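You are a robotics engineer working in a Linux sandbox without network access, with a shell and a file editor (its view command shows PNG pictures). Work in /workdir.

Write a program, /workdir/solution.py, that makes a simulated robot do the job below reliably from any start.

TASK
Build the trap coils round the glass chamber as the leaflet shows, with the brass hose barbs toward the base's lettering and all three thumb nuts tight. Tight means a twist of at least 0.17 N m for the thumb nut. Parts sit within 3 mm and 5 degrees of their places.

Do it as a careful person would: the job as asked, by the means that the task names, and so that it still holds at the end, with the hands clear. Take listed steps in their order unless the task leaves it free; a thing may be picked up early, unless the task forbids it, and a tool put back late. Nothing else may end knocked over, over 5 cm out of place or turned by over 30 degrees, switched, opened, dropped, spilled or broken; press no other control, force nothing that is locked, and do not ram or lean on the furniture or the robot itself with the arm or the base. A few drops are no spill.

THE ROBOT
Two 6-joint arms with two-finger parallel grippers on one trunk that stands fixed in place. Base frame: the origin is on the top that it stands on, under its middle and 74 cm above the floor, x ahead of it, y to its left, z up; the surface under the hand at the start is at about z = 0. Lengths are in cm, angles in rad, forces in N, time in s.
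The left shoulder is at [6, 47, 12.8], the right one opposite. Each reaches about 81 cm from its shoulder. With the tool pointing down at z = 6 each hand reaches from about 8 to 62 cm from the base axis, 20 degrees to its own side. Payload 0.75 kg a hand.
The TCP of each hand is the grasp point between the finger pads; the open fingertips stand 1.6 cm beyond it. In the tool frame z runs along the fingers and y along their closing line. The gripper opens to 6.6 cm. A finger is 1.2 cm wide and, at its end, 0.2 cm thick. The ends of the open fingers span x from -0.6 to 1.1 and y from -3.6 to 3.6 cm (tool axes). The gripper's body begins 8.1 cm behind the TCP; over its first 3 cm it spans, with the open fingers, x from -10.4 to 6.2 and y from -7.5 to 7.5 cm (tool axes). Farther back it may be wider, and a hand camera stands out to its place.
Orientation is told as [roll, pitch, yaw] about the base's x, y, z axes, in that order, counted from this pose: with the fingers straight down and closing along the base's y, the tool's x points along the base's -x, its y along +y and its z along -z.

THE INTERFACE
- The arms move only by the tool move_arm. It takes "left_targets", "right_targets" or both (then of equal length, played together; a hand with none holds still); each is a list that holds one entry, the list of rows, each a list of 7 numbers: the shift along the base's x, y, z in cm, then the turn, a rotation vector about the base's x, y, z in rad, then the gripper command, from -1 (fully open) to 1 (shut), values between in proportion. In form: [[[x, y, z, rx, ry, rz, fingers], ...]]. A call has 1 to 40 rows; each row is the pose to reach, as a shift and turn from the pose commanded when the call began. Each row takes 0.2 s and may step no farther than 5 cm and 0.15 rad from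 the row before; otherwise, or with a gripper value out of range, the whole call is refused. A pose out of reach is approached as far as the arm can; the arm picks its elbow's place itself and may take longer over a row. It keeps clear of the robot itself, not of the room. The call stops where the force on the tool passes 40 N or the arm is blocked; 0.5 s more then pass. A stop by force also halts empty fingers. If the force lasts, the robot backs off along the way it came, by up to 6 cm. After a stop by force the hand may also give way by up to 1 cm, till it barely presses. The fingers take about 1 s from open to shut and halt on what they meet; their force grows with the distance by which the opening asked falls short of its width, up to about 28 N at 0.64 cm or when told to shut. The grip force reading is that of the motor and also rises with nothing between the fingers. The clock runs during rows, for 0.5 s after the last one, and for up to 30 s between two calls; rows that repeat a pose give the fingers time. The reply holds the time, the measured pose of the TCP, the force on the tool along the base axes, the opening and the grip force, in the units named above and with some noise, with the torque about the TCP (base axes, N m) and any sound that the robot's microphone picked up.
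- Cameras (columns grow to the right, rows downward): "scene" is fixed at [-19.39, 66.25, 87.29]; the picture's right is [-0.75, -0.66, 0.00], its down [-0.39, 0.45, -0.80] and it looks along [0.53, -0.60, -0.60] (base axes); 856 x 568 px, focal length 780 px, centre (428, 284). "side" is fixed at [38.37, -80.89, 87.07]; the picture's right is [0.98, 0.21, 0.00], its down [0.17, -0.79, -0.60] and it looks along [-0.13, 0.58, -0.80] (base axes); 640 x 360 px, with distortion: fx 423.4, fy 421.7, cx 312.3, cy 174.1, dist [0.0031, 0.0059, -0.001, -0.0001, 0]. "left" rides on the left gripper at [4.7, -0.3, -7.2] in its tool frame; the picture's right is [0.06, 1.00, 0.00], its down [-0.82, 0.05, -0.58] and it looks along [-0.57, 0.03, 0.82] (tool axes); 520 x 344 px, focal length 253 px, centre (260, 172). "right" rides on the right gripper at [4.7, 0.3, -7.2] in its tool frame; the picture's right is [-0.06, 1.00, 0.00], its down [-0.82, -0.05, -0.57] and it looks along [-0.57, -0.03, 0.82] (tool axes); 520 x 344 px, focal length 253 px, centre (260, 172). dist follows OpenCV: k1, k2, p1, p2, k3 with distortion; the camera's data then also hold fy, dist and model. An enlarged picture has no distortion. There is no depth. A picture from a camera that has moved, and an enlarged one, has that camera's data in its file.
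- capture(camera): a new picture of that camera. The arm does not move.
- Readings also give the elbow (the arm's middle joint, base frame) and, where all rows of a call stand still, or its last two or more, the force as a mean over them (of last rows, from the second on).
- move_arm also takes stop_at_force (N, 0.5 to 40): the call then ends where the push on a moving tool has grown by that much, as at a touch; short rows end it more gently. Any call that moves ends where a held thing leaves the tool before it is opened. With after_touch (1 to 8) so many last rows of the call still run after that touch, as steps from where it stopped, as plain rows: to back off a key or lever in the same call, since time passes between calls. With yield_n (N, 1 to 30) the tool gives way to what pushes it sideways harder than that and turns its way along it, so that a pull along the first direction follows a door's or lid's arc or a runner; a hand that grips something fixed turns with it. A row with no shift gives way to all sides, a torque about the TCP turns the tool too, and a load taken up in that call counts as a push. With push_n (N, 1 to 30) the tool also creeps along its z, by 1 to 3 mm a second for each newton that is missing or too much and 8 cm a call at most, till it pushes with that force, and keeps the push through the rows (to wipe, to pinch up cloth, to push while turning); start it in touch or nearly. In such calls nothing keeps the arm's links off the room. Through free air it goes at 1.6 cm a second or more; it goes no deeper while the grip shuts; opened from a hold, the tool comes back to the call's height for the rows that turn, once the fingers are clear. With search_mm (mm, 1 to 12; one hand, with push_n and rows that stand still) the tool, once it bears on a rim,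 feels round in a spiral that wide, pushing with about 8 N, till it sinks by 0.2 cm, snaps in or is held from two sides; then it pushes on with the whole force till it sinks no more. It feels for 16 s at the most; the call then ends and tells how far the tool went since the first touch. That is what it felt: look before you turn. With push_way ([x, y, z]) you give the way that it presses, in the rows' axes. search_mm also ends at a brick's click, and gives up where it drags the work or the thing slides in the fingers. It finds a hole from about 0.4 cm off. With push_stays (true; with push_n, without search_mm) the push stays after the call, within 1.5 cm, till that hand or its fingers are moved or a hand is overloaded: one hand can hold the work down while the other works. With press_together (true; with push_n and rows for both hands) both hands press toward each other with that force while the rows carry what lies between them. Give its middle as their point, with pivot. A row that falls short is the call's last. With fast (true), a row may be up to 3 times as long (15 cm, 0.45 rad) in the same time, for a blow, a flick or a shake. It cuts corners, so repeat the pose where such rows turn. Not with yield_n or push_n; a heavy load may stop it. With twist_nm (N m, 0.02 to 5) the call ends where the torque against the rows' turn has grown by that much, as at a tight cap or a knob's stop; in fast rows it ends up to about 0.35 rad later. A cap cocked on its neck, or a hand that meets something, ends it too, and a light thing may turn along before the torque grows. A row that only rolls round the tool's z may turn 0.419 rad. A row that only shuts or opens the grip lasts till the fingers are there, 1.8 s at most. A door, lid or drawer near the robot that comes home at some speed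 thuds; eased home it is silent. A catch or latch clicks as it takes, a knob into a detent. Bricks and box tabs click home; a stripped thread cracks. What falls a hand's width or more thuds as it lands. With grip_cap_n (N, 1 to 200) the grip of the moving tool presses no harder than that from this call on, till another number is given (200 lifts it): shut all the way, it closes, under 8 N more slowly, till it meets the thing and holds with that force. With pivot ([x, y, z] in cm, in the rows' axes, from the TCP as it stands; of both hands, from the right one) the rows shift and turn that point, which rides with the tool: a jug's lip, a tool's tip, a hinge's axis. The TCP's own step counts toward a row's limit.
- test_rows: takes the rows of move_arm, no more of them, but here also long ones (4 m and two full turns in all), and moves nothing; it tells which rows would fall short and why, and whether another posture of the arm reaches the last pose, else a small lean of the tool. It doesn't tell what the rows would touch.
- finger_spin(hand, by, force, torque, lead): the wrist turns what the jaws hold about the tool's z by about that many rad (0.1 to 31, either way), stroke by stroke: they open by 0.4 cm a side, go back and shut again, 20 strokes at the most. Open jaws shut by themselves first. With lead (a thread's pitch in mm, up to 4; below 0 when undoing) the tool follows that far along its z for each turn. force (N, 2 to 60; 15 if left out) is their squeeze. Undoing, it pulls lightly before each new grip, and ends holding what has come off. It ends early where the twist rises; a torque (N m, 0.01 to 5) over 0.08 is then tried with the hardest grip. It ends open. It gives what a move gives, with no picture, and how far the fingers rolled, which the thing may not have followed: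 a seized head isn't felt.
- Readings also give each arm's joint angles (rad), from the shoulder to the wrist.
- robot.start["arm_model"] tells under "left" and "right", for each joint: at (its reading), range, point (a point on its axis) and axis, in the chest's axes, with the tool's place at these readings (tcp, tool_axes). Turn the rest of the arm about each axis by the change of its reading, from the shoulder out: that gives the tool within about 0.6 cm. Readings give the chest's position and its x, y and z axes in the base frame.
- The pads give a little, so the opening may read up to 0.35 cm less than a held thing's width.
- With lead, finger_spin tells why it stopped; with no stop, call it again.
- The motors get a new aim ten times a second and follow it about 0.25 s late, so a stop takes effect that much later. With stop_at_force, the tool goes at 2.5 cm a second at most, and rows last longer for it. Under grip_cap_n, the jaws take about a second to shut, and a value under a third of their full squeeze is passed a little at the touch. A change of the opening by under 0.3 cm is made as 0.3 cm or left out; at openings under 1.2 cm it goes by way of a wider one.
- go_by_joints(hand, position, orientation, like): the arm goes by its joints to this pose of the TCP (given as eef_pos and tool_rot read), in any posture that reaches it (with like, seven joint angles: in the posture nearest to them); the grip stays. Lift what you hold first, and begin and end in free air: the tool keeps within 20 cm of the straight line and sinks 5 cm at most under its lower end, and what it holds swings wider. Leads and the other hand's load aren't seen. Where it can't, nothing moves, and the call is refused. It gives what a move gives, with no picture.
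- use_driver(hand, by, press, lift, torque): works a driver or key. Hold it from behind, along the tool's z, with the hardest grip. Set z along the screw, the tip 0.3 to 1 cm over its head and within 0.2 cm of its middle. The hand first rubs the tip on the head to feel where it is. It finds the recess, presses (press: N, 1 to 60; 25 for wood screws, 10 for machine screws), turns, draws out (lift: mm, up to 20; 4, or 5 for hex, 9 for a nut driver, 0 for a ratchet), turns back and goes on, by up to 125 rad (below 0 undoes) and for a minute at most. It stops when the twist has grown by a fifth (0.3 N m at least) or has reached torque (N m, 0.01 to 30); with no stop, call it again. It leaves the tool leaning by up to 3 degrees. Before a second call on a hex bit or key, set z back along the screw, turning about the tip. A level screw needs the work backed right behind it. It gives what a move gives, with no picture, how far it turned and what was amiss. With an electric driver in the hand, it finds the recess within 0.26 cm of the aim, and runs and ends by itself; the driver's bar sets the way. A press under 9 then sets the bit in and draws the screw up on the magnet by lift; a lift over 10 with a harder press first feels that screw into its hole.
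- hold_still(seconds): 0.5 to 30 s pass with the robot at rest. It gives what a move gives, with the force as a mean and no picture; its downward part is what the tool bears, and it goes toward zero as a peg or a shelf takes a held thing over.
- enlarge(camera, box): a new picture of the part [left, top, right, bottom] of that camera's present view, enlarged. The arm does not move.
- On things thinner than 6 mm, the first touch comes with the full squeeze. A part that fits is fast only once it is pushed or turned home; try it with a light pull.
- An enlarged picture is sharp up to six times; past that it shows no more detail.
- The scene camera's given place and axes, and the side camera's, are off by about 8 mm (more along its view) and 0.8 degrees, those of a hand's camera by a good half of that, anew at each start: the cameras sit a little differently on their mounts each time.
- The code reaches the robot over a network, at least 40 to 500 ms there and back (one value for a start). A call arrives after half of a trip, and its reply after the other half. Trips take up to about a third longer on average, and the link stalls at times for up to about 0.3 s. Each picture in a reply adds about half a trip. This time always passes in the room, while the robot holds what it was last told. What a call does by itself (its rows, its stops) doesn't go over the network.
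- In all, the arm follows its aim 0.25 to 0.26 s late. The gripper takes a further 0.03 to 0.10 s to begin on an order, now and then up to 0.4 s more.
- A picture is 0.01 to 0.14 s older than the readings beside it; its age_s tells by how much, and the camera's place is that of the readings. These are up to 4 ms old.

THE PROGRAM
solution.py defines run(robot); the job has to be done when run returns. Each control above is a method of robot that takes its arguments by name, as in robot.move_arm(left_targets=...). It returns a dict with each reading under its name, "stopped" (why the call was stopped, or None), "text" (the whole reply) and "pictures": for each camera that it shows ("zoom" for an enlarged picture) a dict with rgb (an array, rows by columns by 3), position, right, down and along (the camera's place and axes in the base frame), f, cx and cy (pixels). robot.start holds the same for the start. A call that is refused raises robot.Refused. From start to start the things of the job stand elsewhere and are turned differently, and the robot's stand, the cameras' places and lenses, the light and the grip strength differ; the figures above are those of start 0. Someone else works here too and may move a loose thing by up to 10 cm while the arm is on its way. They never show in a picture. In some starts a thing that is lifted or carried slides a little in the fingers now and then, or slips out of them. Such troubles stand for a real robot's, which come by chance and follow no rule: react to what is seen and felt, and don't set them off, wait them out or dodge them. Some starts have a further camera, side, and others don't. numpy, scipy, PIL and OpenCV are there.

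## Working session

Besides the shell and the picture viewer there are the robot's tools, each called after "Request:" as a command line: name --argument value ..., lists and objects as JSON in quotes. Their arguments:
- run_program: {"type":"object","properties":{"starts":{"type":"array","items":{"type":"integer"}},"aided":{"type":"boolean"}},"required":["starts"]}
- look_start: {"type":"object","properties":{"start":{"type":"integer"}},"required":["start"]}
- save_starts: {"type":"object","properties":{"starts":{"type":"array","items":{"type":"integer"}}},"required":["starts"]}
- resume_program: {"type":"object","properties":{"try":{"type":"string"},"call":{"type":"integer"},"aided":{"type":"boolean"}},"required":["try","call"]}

Start 0 reads:
clock: 0.0
left_eef_pos: [29.98, 46.96, 32.39]
left_tool_rot: [0.001, 0.018, 0.002]
left_contact_force: [-0.2, 0.5, 0.1]
left_moment: [0.0, 0.0, -0.03]
left_gripper_width: 6.6
left_finger_force: 0.0
left_joint angles: [0.003, -0.333, 0.0, 1.59, -0.002, 1.902, 0.003]
left_elbow: [1.81, 47.01, 43.1]
right_eef_pos: [27.11, -31.95, 34.95]
right_tool_rot: [-0.011, 0.012, 0.002]
right_contact_force: [0.0, 0.1, -0.4]
right_moment: [0.0, -0.02, 0.0]
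right_gripper_width: 6.6
right_finger_force: 0.1
right_joint angles: [0.62, -0.243, 0.0, 1.419, 0.0, 1.983, 0.618]
right_elbow: [4.81, -47.78, 43.4]
chest position: [-0.01, -0.0, 12.81]
chest axes: [[1.0, 0.0004, 0.0], [-0.0004, 1.0, 0.0], [0.0, 0.0, 1.0]]
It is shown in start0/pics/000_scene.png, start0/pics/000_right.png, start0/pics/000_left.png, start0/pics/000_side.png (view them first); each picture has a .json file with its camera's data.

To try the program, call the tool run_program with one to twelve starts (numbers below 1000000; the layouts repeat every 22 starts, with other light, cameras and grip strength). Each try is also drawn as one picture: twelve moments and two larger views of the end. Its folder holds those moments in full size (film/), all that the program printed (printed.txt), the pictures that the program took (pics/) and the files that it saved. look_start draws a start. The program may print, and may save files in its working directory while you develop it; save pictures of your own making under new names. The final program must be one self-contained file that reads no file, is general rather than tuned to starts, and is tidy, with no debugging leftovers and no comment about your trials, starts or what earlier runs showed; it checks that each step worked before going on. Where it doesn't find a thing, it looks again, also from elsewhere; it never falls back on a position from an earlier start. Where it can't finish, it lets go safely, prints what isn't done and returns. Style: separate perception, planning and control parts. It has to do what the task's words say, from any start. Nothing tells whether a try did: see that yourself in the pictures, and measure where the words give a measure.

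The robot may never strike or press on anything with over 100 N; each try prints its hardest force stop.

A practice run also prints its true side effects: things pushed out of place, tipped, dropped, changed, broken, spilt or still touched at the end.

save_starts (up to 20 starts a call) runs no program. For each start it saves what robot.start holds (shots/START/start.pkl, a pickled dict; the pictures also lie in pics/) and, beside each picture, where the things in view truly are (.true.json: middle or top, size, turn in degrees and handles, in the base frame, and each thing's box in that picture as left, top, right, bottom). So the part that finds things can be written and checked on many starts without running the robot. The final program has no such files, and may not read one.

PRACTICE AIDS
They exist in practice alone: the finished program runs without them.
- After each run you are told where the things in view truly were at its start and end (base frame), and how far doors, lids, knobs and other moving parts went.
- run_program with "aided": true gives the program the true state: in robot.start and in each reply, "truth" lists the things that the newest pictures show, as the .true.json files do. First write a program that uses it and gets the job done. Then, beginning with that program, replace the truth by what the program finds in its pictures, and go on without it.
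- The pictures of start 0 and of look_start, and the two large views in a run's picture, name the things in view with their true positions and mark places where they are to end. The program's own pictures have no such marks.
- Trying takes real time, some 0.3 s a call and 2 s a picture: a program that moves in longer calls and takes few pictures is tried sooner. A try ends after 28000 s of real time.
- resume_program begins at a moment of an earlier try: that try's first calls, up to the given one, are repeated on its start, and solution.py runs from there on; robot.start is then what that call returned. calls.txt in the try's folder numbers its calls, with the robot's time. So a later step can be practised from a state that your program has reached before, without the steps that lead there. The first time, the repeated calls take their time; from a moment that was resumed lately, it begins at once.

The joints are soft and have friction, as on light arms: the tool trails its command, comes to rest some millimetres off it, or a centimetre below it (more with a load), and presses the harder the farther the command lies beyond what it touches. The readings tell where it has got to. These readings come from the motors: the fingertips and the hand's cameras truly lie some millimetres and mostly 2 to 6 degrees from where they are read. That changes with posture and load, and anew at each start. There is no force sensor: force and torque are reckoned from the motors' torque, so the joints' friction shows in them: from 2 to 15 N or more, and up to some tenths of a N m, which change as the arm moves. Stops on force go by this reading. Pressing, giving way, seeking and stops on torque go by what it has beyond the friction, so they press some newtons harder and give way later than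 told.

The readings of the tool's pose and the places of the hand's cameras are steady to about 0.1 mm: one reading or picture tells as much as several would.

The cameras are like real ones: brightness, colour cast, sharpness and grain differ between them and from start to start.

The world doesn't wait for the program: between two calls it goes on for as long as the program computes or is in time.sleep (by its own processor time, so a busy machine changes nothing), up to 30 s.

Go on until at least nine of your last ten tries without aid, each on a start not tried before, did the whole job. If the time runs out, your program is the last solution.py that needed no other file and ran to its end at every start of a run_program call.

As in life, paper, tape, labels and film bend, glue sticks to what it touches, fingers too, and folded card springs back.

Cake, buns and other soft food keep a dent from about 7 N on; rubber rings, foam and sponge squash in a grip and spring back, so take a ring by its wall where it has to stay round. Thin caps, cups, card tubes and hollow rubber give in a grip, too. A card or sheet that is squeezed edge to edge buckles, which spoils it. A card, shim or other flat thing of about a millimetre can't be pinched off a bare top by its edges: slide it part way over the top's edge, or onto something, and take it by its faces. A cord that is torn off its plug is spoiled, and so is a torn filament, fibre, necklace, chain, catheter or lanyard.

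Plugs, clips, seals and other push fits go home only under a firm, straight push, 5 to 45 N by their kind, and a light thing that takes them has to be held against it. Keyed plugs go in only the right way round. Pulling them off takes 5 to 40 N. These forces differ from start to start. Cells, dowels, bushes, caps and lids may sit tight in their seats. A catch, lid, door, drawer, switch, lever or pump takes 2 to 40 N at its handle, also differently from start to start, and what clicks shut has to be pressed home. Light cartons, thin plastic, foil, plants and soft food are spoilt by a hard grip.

```bash
cd /workdir; ls -laR . | head -60; cat start0/pics/*.json; nproc; free -g; python3 -c "import cv2, scipy, numpy; print(cv2.__version__, scipy.__version__, numpy.__version__)"
```

```text
.:
total 16
drwxr-xr-x  4 agent agent 4096 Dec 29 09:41 .
drwxr-xr-x 22 root  root  4096 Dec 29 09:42 ..
drwxr-xr-x  2 agent agent 4096 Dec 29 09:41 pics
drwxr-xr-x  3 agent agent 4096 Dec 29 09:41 start0

./pics:
total 8
drwxr-xr-x 2 agent agent 4096 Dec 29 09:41 .
drwxr-xr-x 4 agent agent 4096 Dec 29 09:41 ..

./start0:
total 12
drwxr-xr-x 3 agent agent 4096 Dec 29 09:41 .
drwxr-xr-x 4 agent agent 4096 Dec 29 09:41 ..
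drwxr-xr-x 2 agent agent 4096 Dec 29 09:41 pics

./start0/pics:
total 1680
drwxr-xr-x 2 agent agent   4096 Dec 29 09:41 .
drwxr-xr-x 3 agent agent   4096 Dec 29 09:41 ..
-rw-r--r-- 1 agent agent    195 Jan  1  1970 000_left.json
-rw-r--r-- 1 agent agent 276740 Jan  1  1970 000_left.png
-rw-r--r-- 1 agent agent    197 Jan  1  1970 000_right.json
-rw-r--r-- 1 agent agent 280529 Jan  1  1970 000_right.png
-rw-r--r-- 1 agent agent    197 Jan  1  1970 000_scene.json
-rw-r--r-- 1 agent agent 752106 Jan  1  1970 000_scene.png
-rw-r--r-- 1 agent agent    273 Jan  1  1970 000_side.json
-rw-r--r-- 1 agent agent 380314 Jan  1  1970 000_side.png
{"position": [25.33, 46.75, 39.65], "right": [-0.0601, 0.9982, 0.0019], "down": [0.8266, 0.0486, 0.5606], "along": [0.5595, 0.0352, -0.8281], "f": 253.4, "cx": 260.0, "cy": 172.0, "age_s": 0.049}{"position": [22.49, -31.61, 42.07], "right": [0.0601, 0.9981, -0.0113], "down": [0.824, -0.0433, 0.5649], "along": [0.5633, -0.0433, -0.8251], "f": 253.4, "cx": 260.0, "cy": 172.0, "age_s": 0.052}{"position": [-19.39, 66.25, 87.29], "right": [-0.7527, -0.6584, 0.0], "down": [-0.3945, 0.4509, -0.8007], "along": [0.5272, -0.6026, -0.5991], "f": 780.3, "cx": 428.0, "cy": 284.0, "age_s": 0.033}{"position": [38.37, -80.89, 87.07], "right": [0.9776, 0.2107, 0.0], "down": [0.1693, -0.7853, -0.5955], "along": [-0.1255, 0.5821, -0.8034], "f": 423.4, "cx": 312.3, "cy": 174.1, "fy": 421.7, "dist": [0.0031, 0.0059, -0.001, -0.0001, 0], "model": "radial", "age_s": 0.024}2
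               total        used        free      shared  buff/cache   available
Mem:               3           0           3           0           0           3
Swap:              0           0           0
4.12.0 1.16.1 2.3.5
```

View /workdir/start0/pics/000_scene.png

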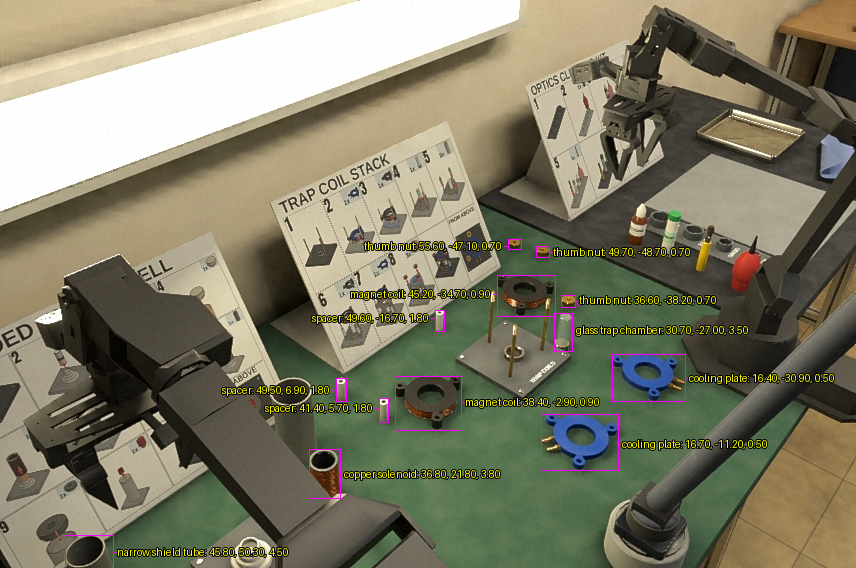

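View /workdir/start0/pics/000_right.png

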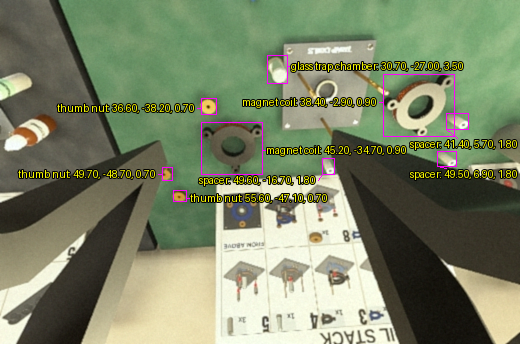

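View /workdir/start0/pics/000_left.png

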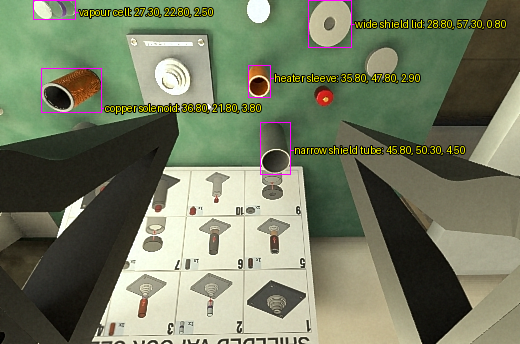

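View /workdir/start0/pics/000_side.png

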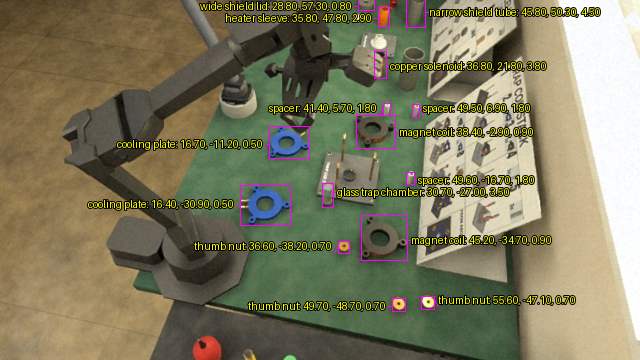

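Request:
save_starts --starts '[0,1,2,3,4,5,6,7,8,9,10,11,12,13,14,15,16,17,18,19]'

```text
shots/0: start.pkl, pics/000_scene.true.json, pics/000_right.true.json, pics/000_left.true.json, pics/000_side.true.json
shots/1: start.pkl, pics/000_scene.true.json, pics/000_right.true.json, pics/000_left.true.json, pics/000_side.true.json
shots/2: start.pkl, pics/000_scene.true.json, pics/000_right.true.json, pics/000_left.true.json, pics/000_side.true.json
shots/3: start.pkl, pics/000_scene.true.json, pics/000_right.true.json, pics/000_left.true.json, pics/000_side.true.json
shots/4: start.pkl, pics/000_scene.true.json, pics/000_right.true.json, pics/000_left.true.json, pics/000_side.true.json
shots/5: start.pkl, pics/000_scene.true.json, pics/000_right.true.json, pics/000_left.true.json, pics/000_side.true.json
shots/6: start.pkl, pics/000_scene.true.json, pics/000_right.true.json, pics/000_left.true.json, pics/000_side.true.json
shots/7: start.pkl, pics/000_scene.true.json, pics/000_right.true.json, pics/000_left.true.json, pics/000_side.true.json
shots/8: start.pkl, pics/000_scene.true.json, pics/000_right.true.json, pics/000_left.true.json, pics/000_side.true.json
shots/9: start.pkl, pics/000_scene.true.json, pics/000_right.true.json, pics/000_left.true.json, pics/000_side.true.json
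shots/10: start.pkl, pics/000_scene.true.json, pics/000_right.true.json, pics/000_left.true.json, pics/000_side.true.json
shots/11: start.pkl, pics/000_scene.true.json, pics/000_right.true.json, pics/000_left.true.json, pics/000_side.true.json
shots/12: start.pkl, pics/000_scene.true.json, pics/000_right.true.json, pics/000_left.true.json, pics/000_side.true.json
shots/13: start.pkl, pics/000_scene.true.json, pics/000_right.true.json, pics/000_left.true.json, pics/000_side.true.json
shots/14: start.pkl, pics/000_scene.true.json, pics/000_right.true.json, pics/000_left.true.json, pics/000_side.true.json
shots/15: start.pkl, pics/000_scene.true.json, pics/000_right.true.json, pics/000_left.true.json, pics/000_side.true.json
shots/16: start.pkl, pics/000_scene.true.json, pics/000_right.true.json, pics/000_left.true.json, pics/000_side.true.json
shots/17: start.pkl, pics/000_scene.true.json, pics/000_right.true.json, pics/000_left.true.json, pics/000_side.true.json
shots/18: start.pkl, pics/000_scene.true.json, pics/000_right.true.json, pics/000_left.true.json, pics/000_side.true.json
shots/19: start.pkl, pics/000_scene.true.json, pics/000_right.true.json, pics/000_left.true.json, pics/000_side.true.json
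```

```bash
cd /workdir; cat > solution.py <<'EOF'
import numpy as np, cv2
def run(robot):
    print(robot.start.keys())
    print({k:v for k,v in robot.start.items() if k not in ('pictures',)})
    print(dir(robot))
    r = robot.enlarge(camera='scene', box=[260,110,510,380])
    print(r['text']); print(r.keys()); print({k:v for k,v in r['pictures']['zoom'].items() if k!='rgb'}, r['pictures']['zoom']['rgb'].shape)
    for box in ([270,170,400,290],[370,120,500,240],[300,260,430,380],[390,200,520,320],[440,270,590,400],[380,360,480,440],[530,400,630,480]):
        r = robot.enlarge(camera='scene', box=box)
EOF
```

```text
(no output)
```

Request:
run_program --starts '[0]' --aided true

```text
start 0: the program ran to its end; ended at 2 s after 8 calls; force stops 0; side effects: none; picture: runs/002_start0/film.png
truly, at the start (base frame, cm): cooling plate middle [16.7, -11.2, 0.5], turned 150.0 degrees; magnet coil middle [38.4, -2.9, 0.9], turned 172.0 degrees; cooling plate middle [16.4, -30.9, 0.5], turned -80.0 degrees; magnet coil middle [45.2, -34.7, 0.9], turned -90.0 degrees; glass trap chamber middle [30.7, -27.0, 3.5], turned -97.0 degrees; spacer middle [41.4, 5.7, 1.8], turned 166.0 degrees; spacer middle [49.5, 6.9, 1.8], turned -164.0 degrees; spacer middle [49.6, -16.7, 1.8], turned 144.0 degrees; thumb nut middle [49.7, -48.7, 0.7], turned 9.0 degrees; thumb nut middle [36.6, -38.2, 0.7], turned 102.0 degrees; thumb nut middle [55.6, -47.1, 0.7], turned 87.0 degrees; heater sleeve middle [35.8, 47.8, 2.9], turned -90.0 degrees; narrow shield tube middle [45.8, 50.3, 4.5], turned -90.0 degrees; wide shield lid middle [28.8, 57.3, 0.8], turned -90.0 degrees; vapour cell middle [27.3, 22.8, 2.5], turned -90.0 degrees; copper solenoid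 middle [36.8, 21.8, 3.8], turned -90.0 degrees
truly, at the end (base frame, cm): cooling plate middle [16.7, -11.2, 0.5], turned 150.0 degrees; magnet coil middle [38.4, -2.9, 0.9], turned 172.0 degrees; cooling plate middle [16.4, -30.9, 0.5], turned -80.0 degrees; magnet coil middle [45.2, -34.7, 0.9], turned -90.0 degrees; glass trap chamber middle [30.7, -27.0, 3.5], turned -97.0 degrees; spacer middle [41.4, 5.7, 1.8], turned 166.0 degrees; spacer middle [49.5, 6.9, 1.8], turned -164.0 degrees; spacer middle [49.6, -16.7, 1.8], turned 144.0 degrees; thumb nut middle [49.7, -48.7, 0.7], turned 9.0 degrees; thumb nut middle [36.6, -38.2, 0.7], turned 102.0 degrees; thumb nut middle [55.6, -47.1, 0.7], turned 87.0 degrees; heater sleeve middle [35.8, 47.8, 2.9], turned -90.0 degrees; narrow shield tube middle [45.8, 50.3, 4.5], turned -90.0 degrees; wide shield lid middle [28.8, 57.3, 0.8], turned -90.0 degrees; vapour cell middle [27.3, 22.8, 2.5], turned -90.0 degrees; copper solenoid middle [36.8, 21.8, 3.8], turned -90.0 degrees
foot_top_z': [0.0, 5.0]}, {'name': 'copper solenoid', 'centre': [36.8, 21.8, 3.8], 'size': [3.8, 3.8, 7.5], 'yaw': -90.0, 'tilt': 0, 'foot_top_z': [0.0, 7.5]}], 'arm_model': {'left': {'at': [0.00279, -0.33266, 0.0, 1.58947, -0.00175, 1.90293, 0.00279], 'range': [[-3.05433, 3.05433], [-1.81514, 1.22173], [0.0, 0.0], [0.03491, 3.10669], [-3.05433, 3.05433], [-1.8326, 2.19911], [-3.05433, 3.05433]], 'point': [[6.0, 47.0, -4.8], [6.0, 47.0, 0.0], [6.0, 47.0, 0.0], [1.83, 47.01, 30.3], [20.85, 46.96, 36.48], [30.36, 46.93, 39.57], [30.17, 46.95, 29.1]], 'axis': [[0.0, 0.0, -1.0], [0.0027, 1.0, 0.0], [0.0, 0.0, 0.0], [0.0027, 1.0, 0.0], [-0.9511, 0.0026, -0.3089], [0.0022, 1.0, 0.0017], [0.018, -0.0017, 0.9998]], 'slides': [False, False, False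, False, False, False, False], 'tcp': [30.01, 46.97, 19.6], 'tool_axes': [[-0.9999, -0.0014, 0.0172], [-0.0014, 1.0, 0.0017], [-0.0172, 0.0017, -0.9999]]}, 'right': {'at': [0.61994, -0.2433, 0.0, 1.41825, -0.00052, 1.98322, 0.6182], 'range': [[-3.05433, 3.05433], [-1.81514, 1.22173], [0.0, 0.0], [0.03491, 3.10669], [-3.05433, 3.05433], [-1.8326, 2.19911], [-3.05433, 3.05433]], 'point': [[6.0, -47.0, -4.8], [6.0, -47.0, 0.0], [6.0, -47.0, 0.0], [4.82, -47.84, 30.55], [19.84, -37.12, 38.27], [27.35, -31.76, 42.12], [27.21, -31.86, 31.65]], 'axis': [[0.0, 0.0, 1.0], [-0.581, 0.8139, 0.0], [0.0, 0.0, 0.0], [-0.581, 0.8139, 0.0], [0.751, 0.5361, 0.3855], [-0.5808, 0.814, -0.0004], [-0.0133, -0.01, -0.9999]], 'slides': [False, False, False, False, False, False, False], 'tcp': [27.09, -31.96, 22.15], 'tool_axes': [[-0.9999, -0.0007, 0.0125], [-0.0008, 1.0, -0.01], [-0.0125, -0.01, -0.9999]]}}}
['Refused', '__class__', '__delattr__', '__dict__', '__dir__', '__doc__', '__eq__', '__firstlineno__', '__format__', '__ge__', '__getattr__', '__getattribute__', '__getstate__', '__gt__', '__hash__', '__init__', '__init_subclass__', '__le__', '__lt__', '__module__', '__ne__', '__new__', '__reduce__', '__reduce_ex__', '__repr__', '__setattr__', '__sizeof__', '__static_attributes__', '__str__', '__subclasshook__', '__weakref__', '_answer', '_n', 'start']
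2.10 times; it has an f, cx and cy of its own
dict_keys(['stopped', 'text', '2.10 times; it has an f, cx and cy of its own', 'truth', 'pictures'])
{'position': array([-19.39,  66.25,  87.29]), 'right': array([-0.7527, -0.6584,  0.    ]), 'down': array([-0.3945,  0.4509, -0.8007]), 'along': array([ 0.5272, -0.6026, -0.5991]), 'f': 1641.5, 'cx': 518.5, 'cy': 366.0, 'age_s': 0.029} (568, 856, 3)
```

```bash
cd /workdir; ls -R runs | head -80; cat runs/002_start0/calls.txt; head -c 6000 runs/002_start0/printed.txt; echo; cat shots/0/pics/000_scene.true.json
```

```text
runs:
002_start0

runs/002_start0:
calls.txt
film
film.png
pics
printed.txt
solution.py

runs/002_start0/film:
00_0s.png
01_0s.png
02_0s.png
03_0s.png
04_0s.png
05_0s.png
06_2s.png
07_2s.png
08_2s.png
09_2s.png
10_2s.png
11_2s.png

runs/002_start0/pics:
000_left.json
000_left.png
000_right.json
000_right.png
000_scene.json
000_scene.png
000_side.json
000_side.png
001_zoom.json
001_zoom.png
002_zoom.json
002_zoom.png
003_zoom.json
003_zoom.png
004_zoom.json
004_zoom.png
005_zoom.json
005_zoom.png
006_zoom.json
006_zoom.png
007_zoom.json
007_zoom.png
008_zoom.json
008_zoom.png
1 0.1 s enlarge
2 0.3 s enlarge
3 0.5 s enlarge
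4 0.8 s enlarge
5 1.0 s enlarge
6 1.2 s enlarge
7 1.4 s enlarge
8 1.6 s enlarge
dict_keys(['stopped', 'text', 'clock', 'left_eef_pos', 'left_tool_rot', 'left_contact_force', 'left_moment', 'left_gripper_width', 'left_finger_force', 'left_joint angles', 'left_elbow', 'right_eef_pos', 'right_tool_rot', 'right_contact_force', 'right_moment', 'right_gripper_width', 'right_finger_force', 'right_joint angles', 'right_elbow', 'chest position', 'chest axes', 'truth', 'pictures', 'arm_model'])
{'stopped': None, 'text': 'clock: 0.0\nleft_eef_pos: [29.98, 46.96, 32.39]\nleft_tool_rot: [0.001, 0.018, 0.002]\nleft_contact_force: [-0.2, 0.5, 0.1]\nleft_moment: [0.0, 0.0, -0.03]\nleft_gripper_width: 6.6\nleft_finger_force: 0.0\nleft_joint angles: [0.003, -0.333, 0.0, 1.59, -0.002, 1.902, 0.003]\nleft_elbow: [1.81, 47.01, 43.1]\nright_eef_pos: [27.11, -31.95, 34.95]\nright_tool_rot: [-0.011, 0.012, 0.002]\nright_contact_force: [0.0, 0.1, -0.4]\nright_moment: [0.0, -0.02, 0.0]\nright_gripper_width: 6.6\nright_finger_force: 0.1\nright_joint angles: [0.62, -0.243, 0.0, 1.419, 0.0, 1.983, 0.618]\nright_elbow: [4.81, -47.78, 43.4]\nchest position: [-0.01, -0.0, 12.81]\nchest axes: [[1.0, 0.0004, 0.0], [-0.0004, 1.0, 0.0], [0.0, 0.0, 1.0]]', 'clock': 0.0, 'left_eef_pos': [29.98, 46.96, 32.39], 'left_tool_rot': [0.001, 0.018, 0.002], 'left_contact_force': [-0.2, 0.5, 0.1], 'left_moment': [0.0, 0.0, -0.03], 'left_gripper_width': 6.6, 'left_finger_force': 0.0, 'left_joint angles': [0.003, -0.333, 0.0, 1.59, -0.002, 1.902, 0.003], 'left_elbow': [1.81, 47.01, 43.1], 'right_eef_pos': [27.11, -31.95, 34.95], 'right_tool_rot': [-0.011, 0.012, 0.002], 'right_contact_force': [0.0, 0.1, -0.4], 'right_moment': [0.0, -0.02, 0.0], 'right_gripper_width': 6.6, 'right_finger_force': 0.1, 'right_joint angles':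 [0.62, -0.243, 0.0, 1.419, 0.0, 1.983, 0.618], 'right_elbow': [4.81, -47.78, 43.4], 'chest position': [-0.01, -0.0, 12.81], 'chest axes': [[1.0, 0.0004, 0.0], [-0.0004, 1.0, 0.0], [0.0, 0.0, 1.0]], 'truth': [{'name': 'cooling plate', 'centre': [16.7, -11.2, 0.5], 'size': [10.7, 12.0, 1.0], 'yaw': 150.0, 'tilt': 0, 'foot_top_z': [0.0, 1.0]}, {'name': 'magnet coil', 'centre': [38.4, -2.9, 0.9], 'size': [10.7, 10.2, 1.8], 'yaw': 172.0, 'tilt': 0, 'foot_top_z': [0.0, 1.8]}, {'name': 'cooling plate', 'centre': [16.4, -30.9, 0.5], 'size': [10.7, 12.0, 1.0], 'yaw': -80.0, 'tilt': 0, 'foot_top_z': [0.0, 1.0]}, {'name': 'magnet coil', 'centre': [45.2, -34.7, 0.9], 'size': [10.7, 10.2, 1.8], 'yaw': -90.0, 'tilt': 0, 'foot_top_z': [0.0, 1.8]}, {'name': 'glass trap chamber', 'centre': [30.7, -27.0, 3.5], 'size': [2.5, 2.5, 7.0], 'yaw': -97.0, 'tilt': 0, 'foot_top_z': [0.0, 7.0]}, {'name': 'spacer', 'centre': [41.4, 5.7, 1.8], 'size': [1.4, 1.4, 3.6], 'yaw': 166.0, 'tilt': 0, 'foot_top_z': [0.0, 3.6]}, {'name': 'spacer', 'centre': [49.5, 6.9, 1.8], 'size': [1.4, 1.4, 3.6], 'yaw': -164.0, 'tilt': 0, 'foot_top_z': [0.0, 3.6]}, {'name': 'spacer', 'centre': [49.6, -16.7, 1.8], 'size': [1.4, 1.4, 3.6], 'yaw': 144.0, 'tilt': 0, 'foot_top_z': [0.0, 3.6]}, {'name': 'thumb nut', 'centre': [49.7, -48.7, 0.7], 'size': [2.5, 2.5, 1.3], 'yaw': 9.0, 'tilt': 0, 'foot_top_z': [0.0, 1.3]}, {'name': 'thumb nut', 'centre': [36.6, -38.2, 0.7], 'size': [2.5, 2.5, 1.3], 'yaw': 102.0, 'tilt': 0, 'foot_top_z': [0.0, 1.3]}, {'name': 'thumb nut', 'centre': [55.6, -47.1, 0.7], 'size': [2.5, 2.5, 1.3], 'yaw': 87.0, 'tilt': 0, 'foot_top_z': [0.0, 1.3]}, {'name': 'heater sleeve', 'centre': [35.8, 47.8, 2.9], 'size': [2.9, 2.9, 5.8], 'yaw': -90.0, 'tilt': 0, 'foot_top_z': [0.0, 5.8]}, {'name': 'narrow shield tube',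 'centre': [45.8, 50.3, 4.5], 'size': [4.3, 4.3, 9.0], 'yaw': -90.0, 'tilt': 0, 'foot_top_z': [0.0, 9.0]}, {'name': 'wide shield lid', 'centre': [28.8, 57.3, 0.8], 'size': [5.5, 5.5, 1.6], 'yaw': -90.0, 'tilt': 0, 'foot_top_z': [0.0, 1.6]}, {'name': 'vapour cell', 'centre': [27.3, 22.8, 2.5], 'size': [1.9, 1.9, 5.0], 'yaw': -90.0, 'tilt': 0, 'foot_top_z': [0.0, 5.0]}, {'name': 'copper solenoid', 'centre': [36.8, 21.8, 3.8], 'size': [3.8, 3.8, 7.5], 'yaw': -90.0, 'tilt': 0, 'foot_top_z': [0.0, 7.5]}], 'arm_model': {'left': {'at': [0.00279, -0.33266, 0.0, 1.58947, -0.00175, 1.90293, 0.00279], 'range': [[-3.05433, 3.05433], [-1.81514, 1.22173], [0.0, 0.0], [0.03491, 3.10669], [-3.05433, 3.05433], [-1.8326, 2.19911], [-3.05433, 3.05433]], 'point': [[6.0, 47.0, -4.8], [6.0, 47.0, 0.0], [6.0, 47.0, 0.0], [1.83, 47.01, 30.3], [20.85, 46.96, 36.48], [30.36, 46.93, 39.57], [30.17, 46.95, 29.1]], 'axis': [[0.0, 0.0, -1.0], [0.0027, 1.0, 0.0], [0.0, 0.0, 0.0], [0.0027, 1.0, 0.0], [-0.9511, 0.0026, -0.3089], [0.0022, 1.0, 0.0017], [0.018, -0.0017, 0.9998]], 'slides': [False, False, False, False, False, False, False], 'tcp': [30.01, 46.97, 19.6], 'tool_axes': [[-0.9999, -0.0014, 0.0172], [-0.0014, 1.0, 0.0017], [-0.0172, 0.0017, -0.9999]]}, 'right': {'at': [0.61994, -0.2433, 0.0, 1.41825, -0.00052, 1.98322, 0.6182], 'range': [[-3.05433, 3.05433], [-1.81514, 1.22173], [0.0, 0.0], [0.03491, 3.10669], [-3.05433, 3.05433], [-1.8326, 2.19911], [-3.05433, 3.05433]], 'point': [[6.0, -47.0, -4.8], [6.0, -47.0, 0.0], [6.0, -47.0, 0.0], [4.82, -47.84, 30.55], [19.84, -37.12, 38.27], [27.35, -31.76, 42.12], [27.21, -31.86, 31.65]], 'axis': [[0.0, 0.0, 1.0], [-0.581, 0.8139, 0.0], [0.0, 0.0, 0.0], [-0.581, 0.8139, 0.0], [0.751, 0.5361, 0.3855], [-0.5808, 0.814, -0.0004], [-0.0133, -0.01, -0.9999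]], 'slides': [False, False, False, False, False, False, False], 'tcp': [27.09, -31.96, 22.15], 'tool_axes': [[-0.9999, -0.0007, 0.0125], [-0.0008, 1.0, -0.01], [-0.0125, -0.01, -0.9999]]}}}
['Refused', '__class__', '__delattr__', '__dict__', '__dir__', '__doc__', '__eq__', '__firstlineno__', '__format__', '__ge__', '__getattr__', '__getattribute__', '__getstate__', '__gt__', '__hash__', '__init__', '__init_subclass__', '__le__', '__lt__', '__module__', '__ne__', '__new__', '__reduce__', '__reduce_ex__', '__repr__', '__setattr__', '__sizeof__', '__static_attributes__', '__str__', '__subclasshook__', '__weakref__', '_answer', '_n', 'start']
2.10 times; it has an f, cx
{"time_s": 0.0, "things": [{"name": "cooling plate", "centre": [16.7, -11.2, 0.5], "size": [10.7, 12.0, 1.0], "yaw": 150.0, "tilt": 0, "foot_top_z": [0.0, 1.0], "box": [541, 414, 618, 470]}, {"name": "magnet coil", "centre": [38.4, -2.9, 0.9], "size": [10.7, 10.2, 1.8], "yaw": 172.0, "tilt": 0, "foot_top_z": [0.0, 1.8], "box": [395, 376, 461, 430]}, {"name": "cooling plate", "centre": [16.4, -30.9, 0.5], "size": [10.7, 12.0, 1.0], "yaw": -80.0, "tilt": 0, "foot_top_z": [0.0, 1.0], "box": [612, 354, 685, 401]}, {"name": "magnet coil", "centre": [45.2, -34.7, 0.9], "size": [10.7, 10.2, 1.8], "yaw": -90.0, "tilt": 0, "foot_top_z": [0.0, 1.8], "box": [497, 275, 555, 316]}, {"name": "glass trap chamber", "centre": [30.7, -27.0, 3.5], "size": [2.5, 2.5, 7.0], "yaw": -97.0, "tilt": 0, "foot_top_z": [0.0, 7.0], "box": [554, 313, 572, 351]}, {"name": "spacer", "centre": [41.4, 5.7, 1.8], "size": [1.4, 1.4, 3.6], "yaw": 166.0, "tilt": 0, "foot_top_z": [0.0, 3.6], "box": [379, 398, 388, 422]}, {"name": "spacer", "centre": [49.5, 6.9, 1.8], "size": [1.4, 1.4, 3.6], "yaw": -164.0, "tilt": 0, "foot_top_z": [0.0, 3.6], "box":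 [336, 378, 346, 401]}, {"name": "spacer", "centre": [49.6, -16.7, 1.8], "size": [1.4, 1.4, 3.6], "yaw": 144.0, "tilt": 0, "foot_top_z": [0.0, 3.6], "box": [435, 310, 444, 331]}, {"name": "thumb nut", "centre": [49.7, -48.7, 0.7], "size": [2.5, 2.5, 1.3], "yaw": 9.0, "tilt": 0, "foot_top_z": [0.0, 1.3], "box": [536, 246, 549, 257]}, {"name": "thumb nut", "centre": [36.6, -38.2, 0.7], "size": [2.5, 2.5, 1.3], "yaw": 102.0, "tilt": 0, "foot_top_z": [0.0, 1.3], "box": [561, 295, 575, 307]}, {"name": "thumb nut", "centre": [55.6, -47.1, 0.7], "size": [2.5, 2.5, 1.3], "yaw": 87.0, "tilt": 0, "foot_top_z": [0.0, 1.3], "box": [508, 239, 521, 249]}, {"name": "heater sleeve", "centre": [35.8, 47.8, 2.9], "size": [2.9, 2.9, 5.8], "yaw": -90.0, "tilt": 0, "foot_top_z": [0.0, 5.8]}, {"name": "narrow shield tube", "centre": [45.8, 50.3, 4.5], "size": [4.3, 4.3, 9.0], "yaw": -90.0, "tilt": 0, "foot_top_z": [0.0, 9.0], "box": [65, 535, 113, 568]}, {"name": "wide shield lid", "centre": [28.8, 57.3, 0.8], "size": [5.5, 5.5, 1.6], "yaw": -90.0, "tilt": 0, "foot_top_z": [0.0, 1.6]}, {"name": "vapour cell", "centre": [27.3, 22.8, 2.5], "size": [1.9, 1.9, 5.0], "yaw": -90.0, "tilt": 0, "foot_top_z": [0.0, 5.0]}, {"name": "copper solenoid", "centre": [36.8, 21.8, 3.8], "size": [3.8, 3.8, 7.5], "yaw": -90.0, "tilt": 0, "foot_top_z": [0.0, 7.5], "box": [309, 449, 340, 498]}]}
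```

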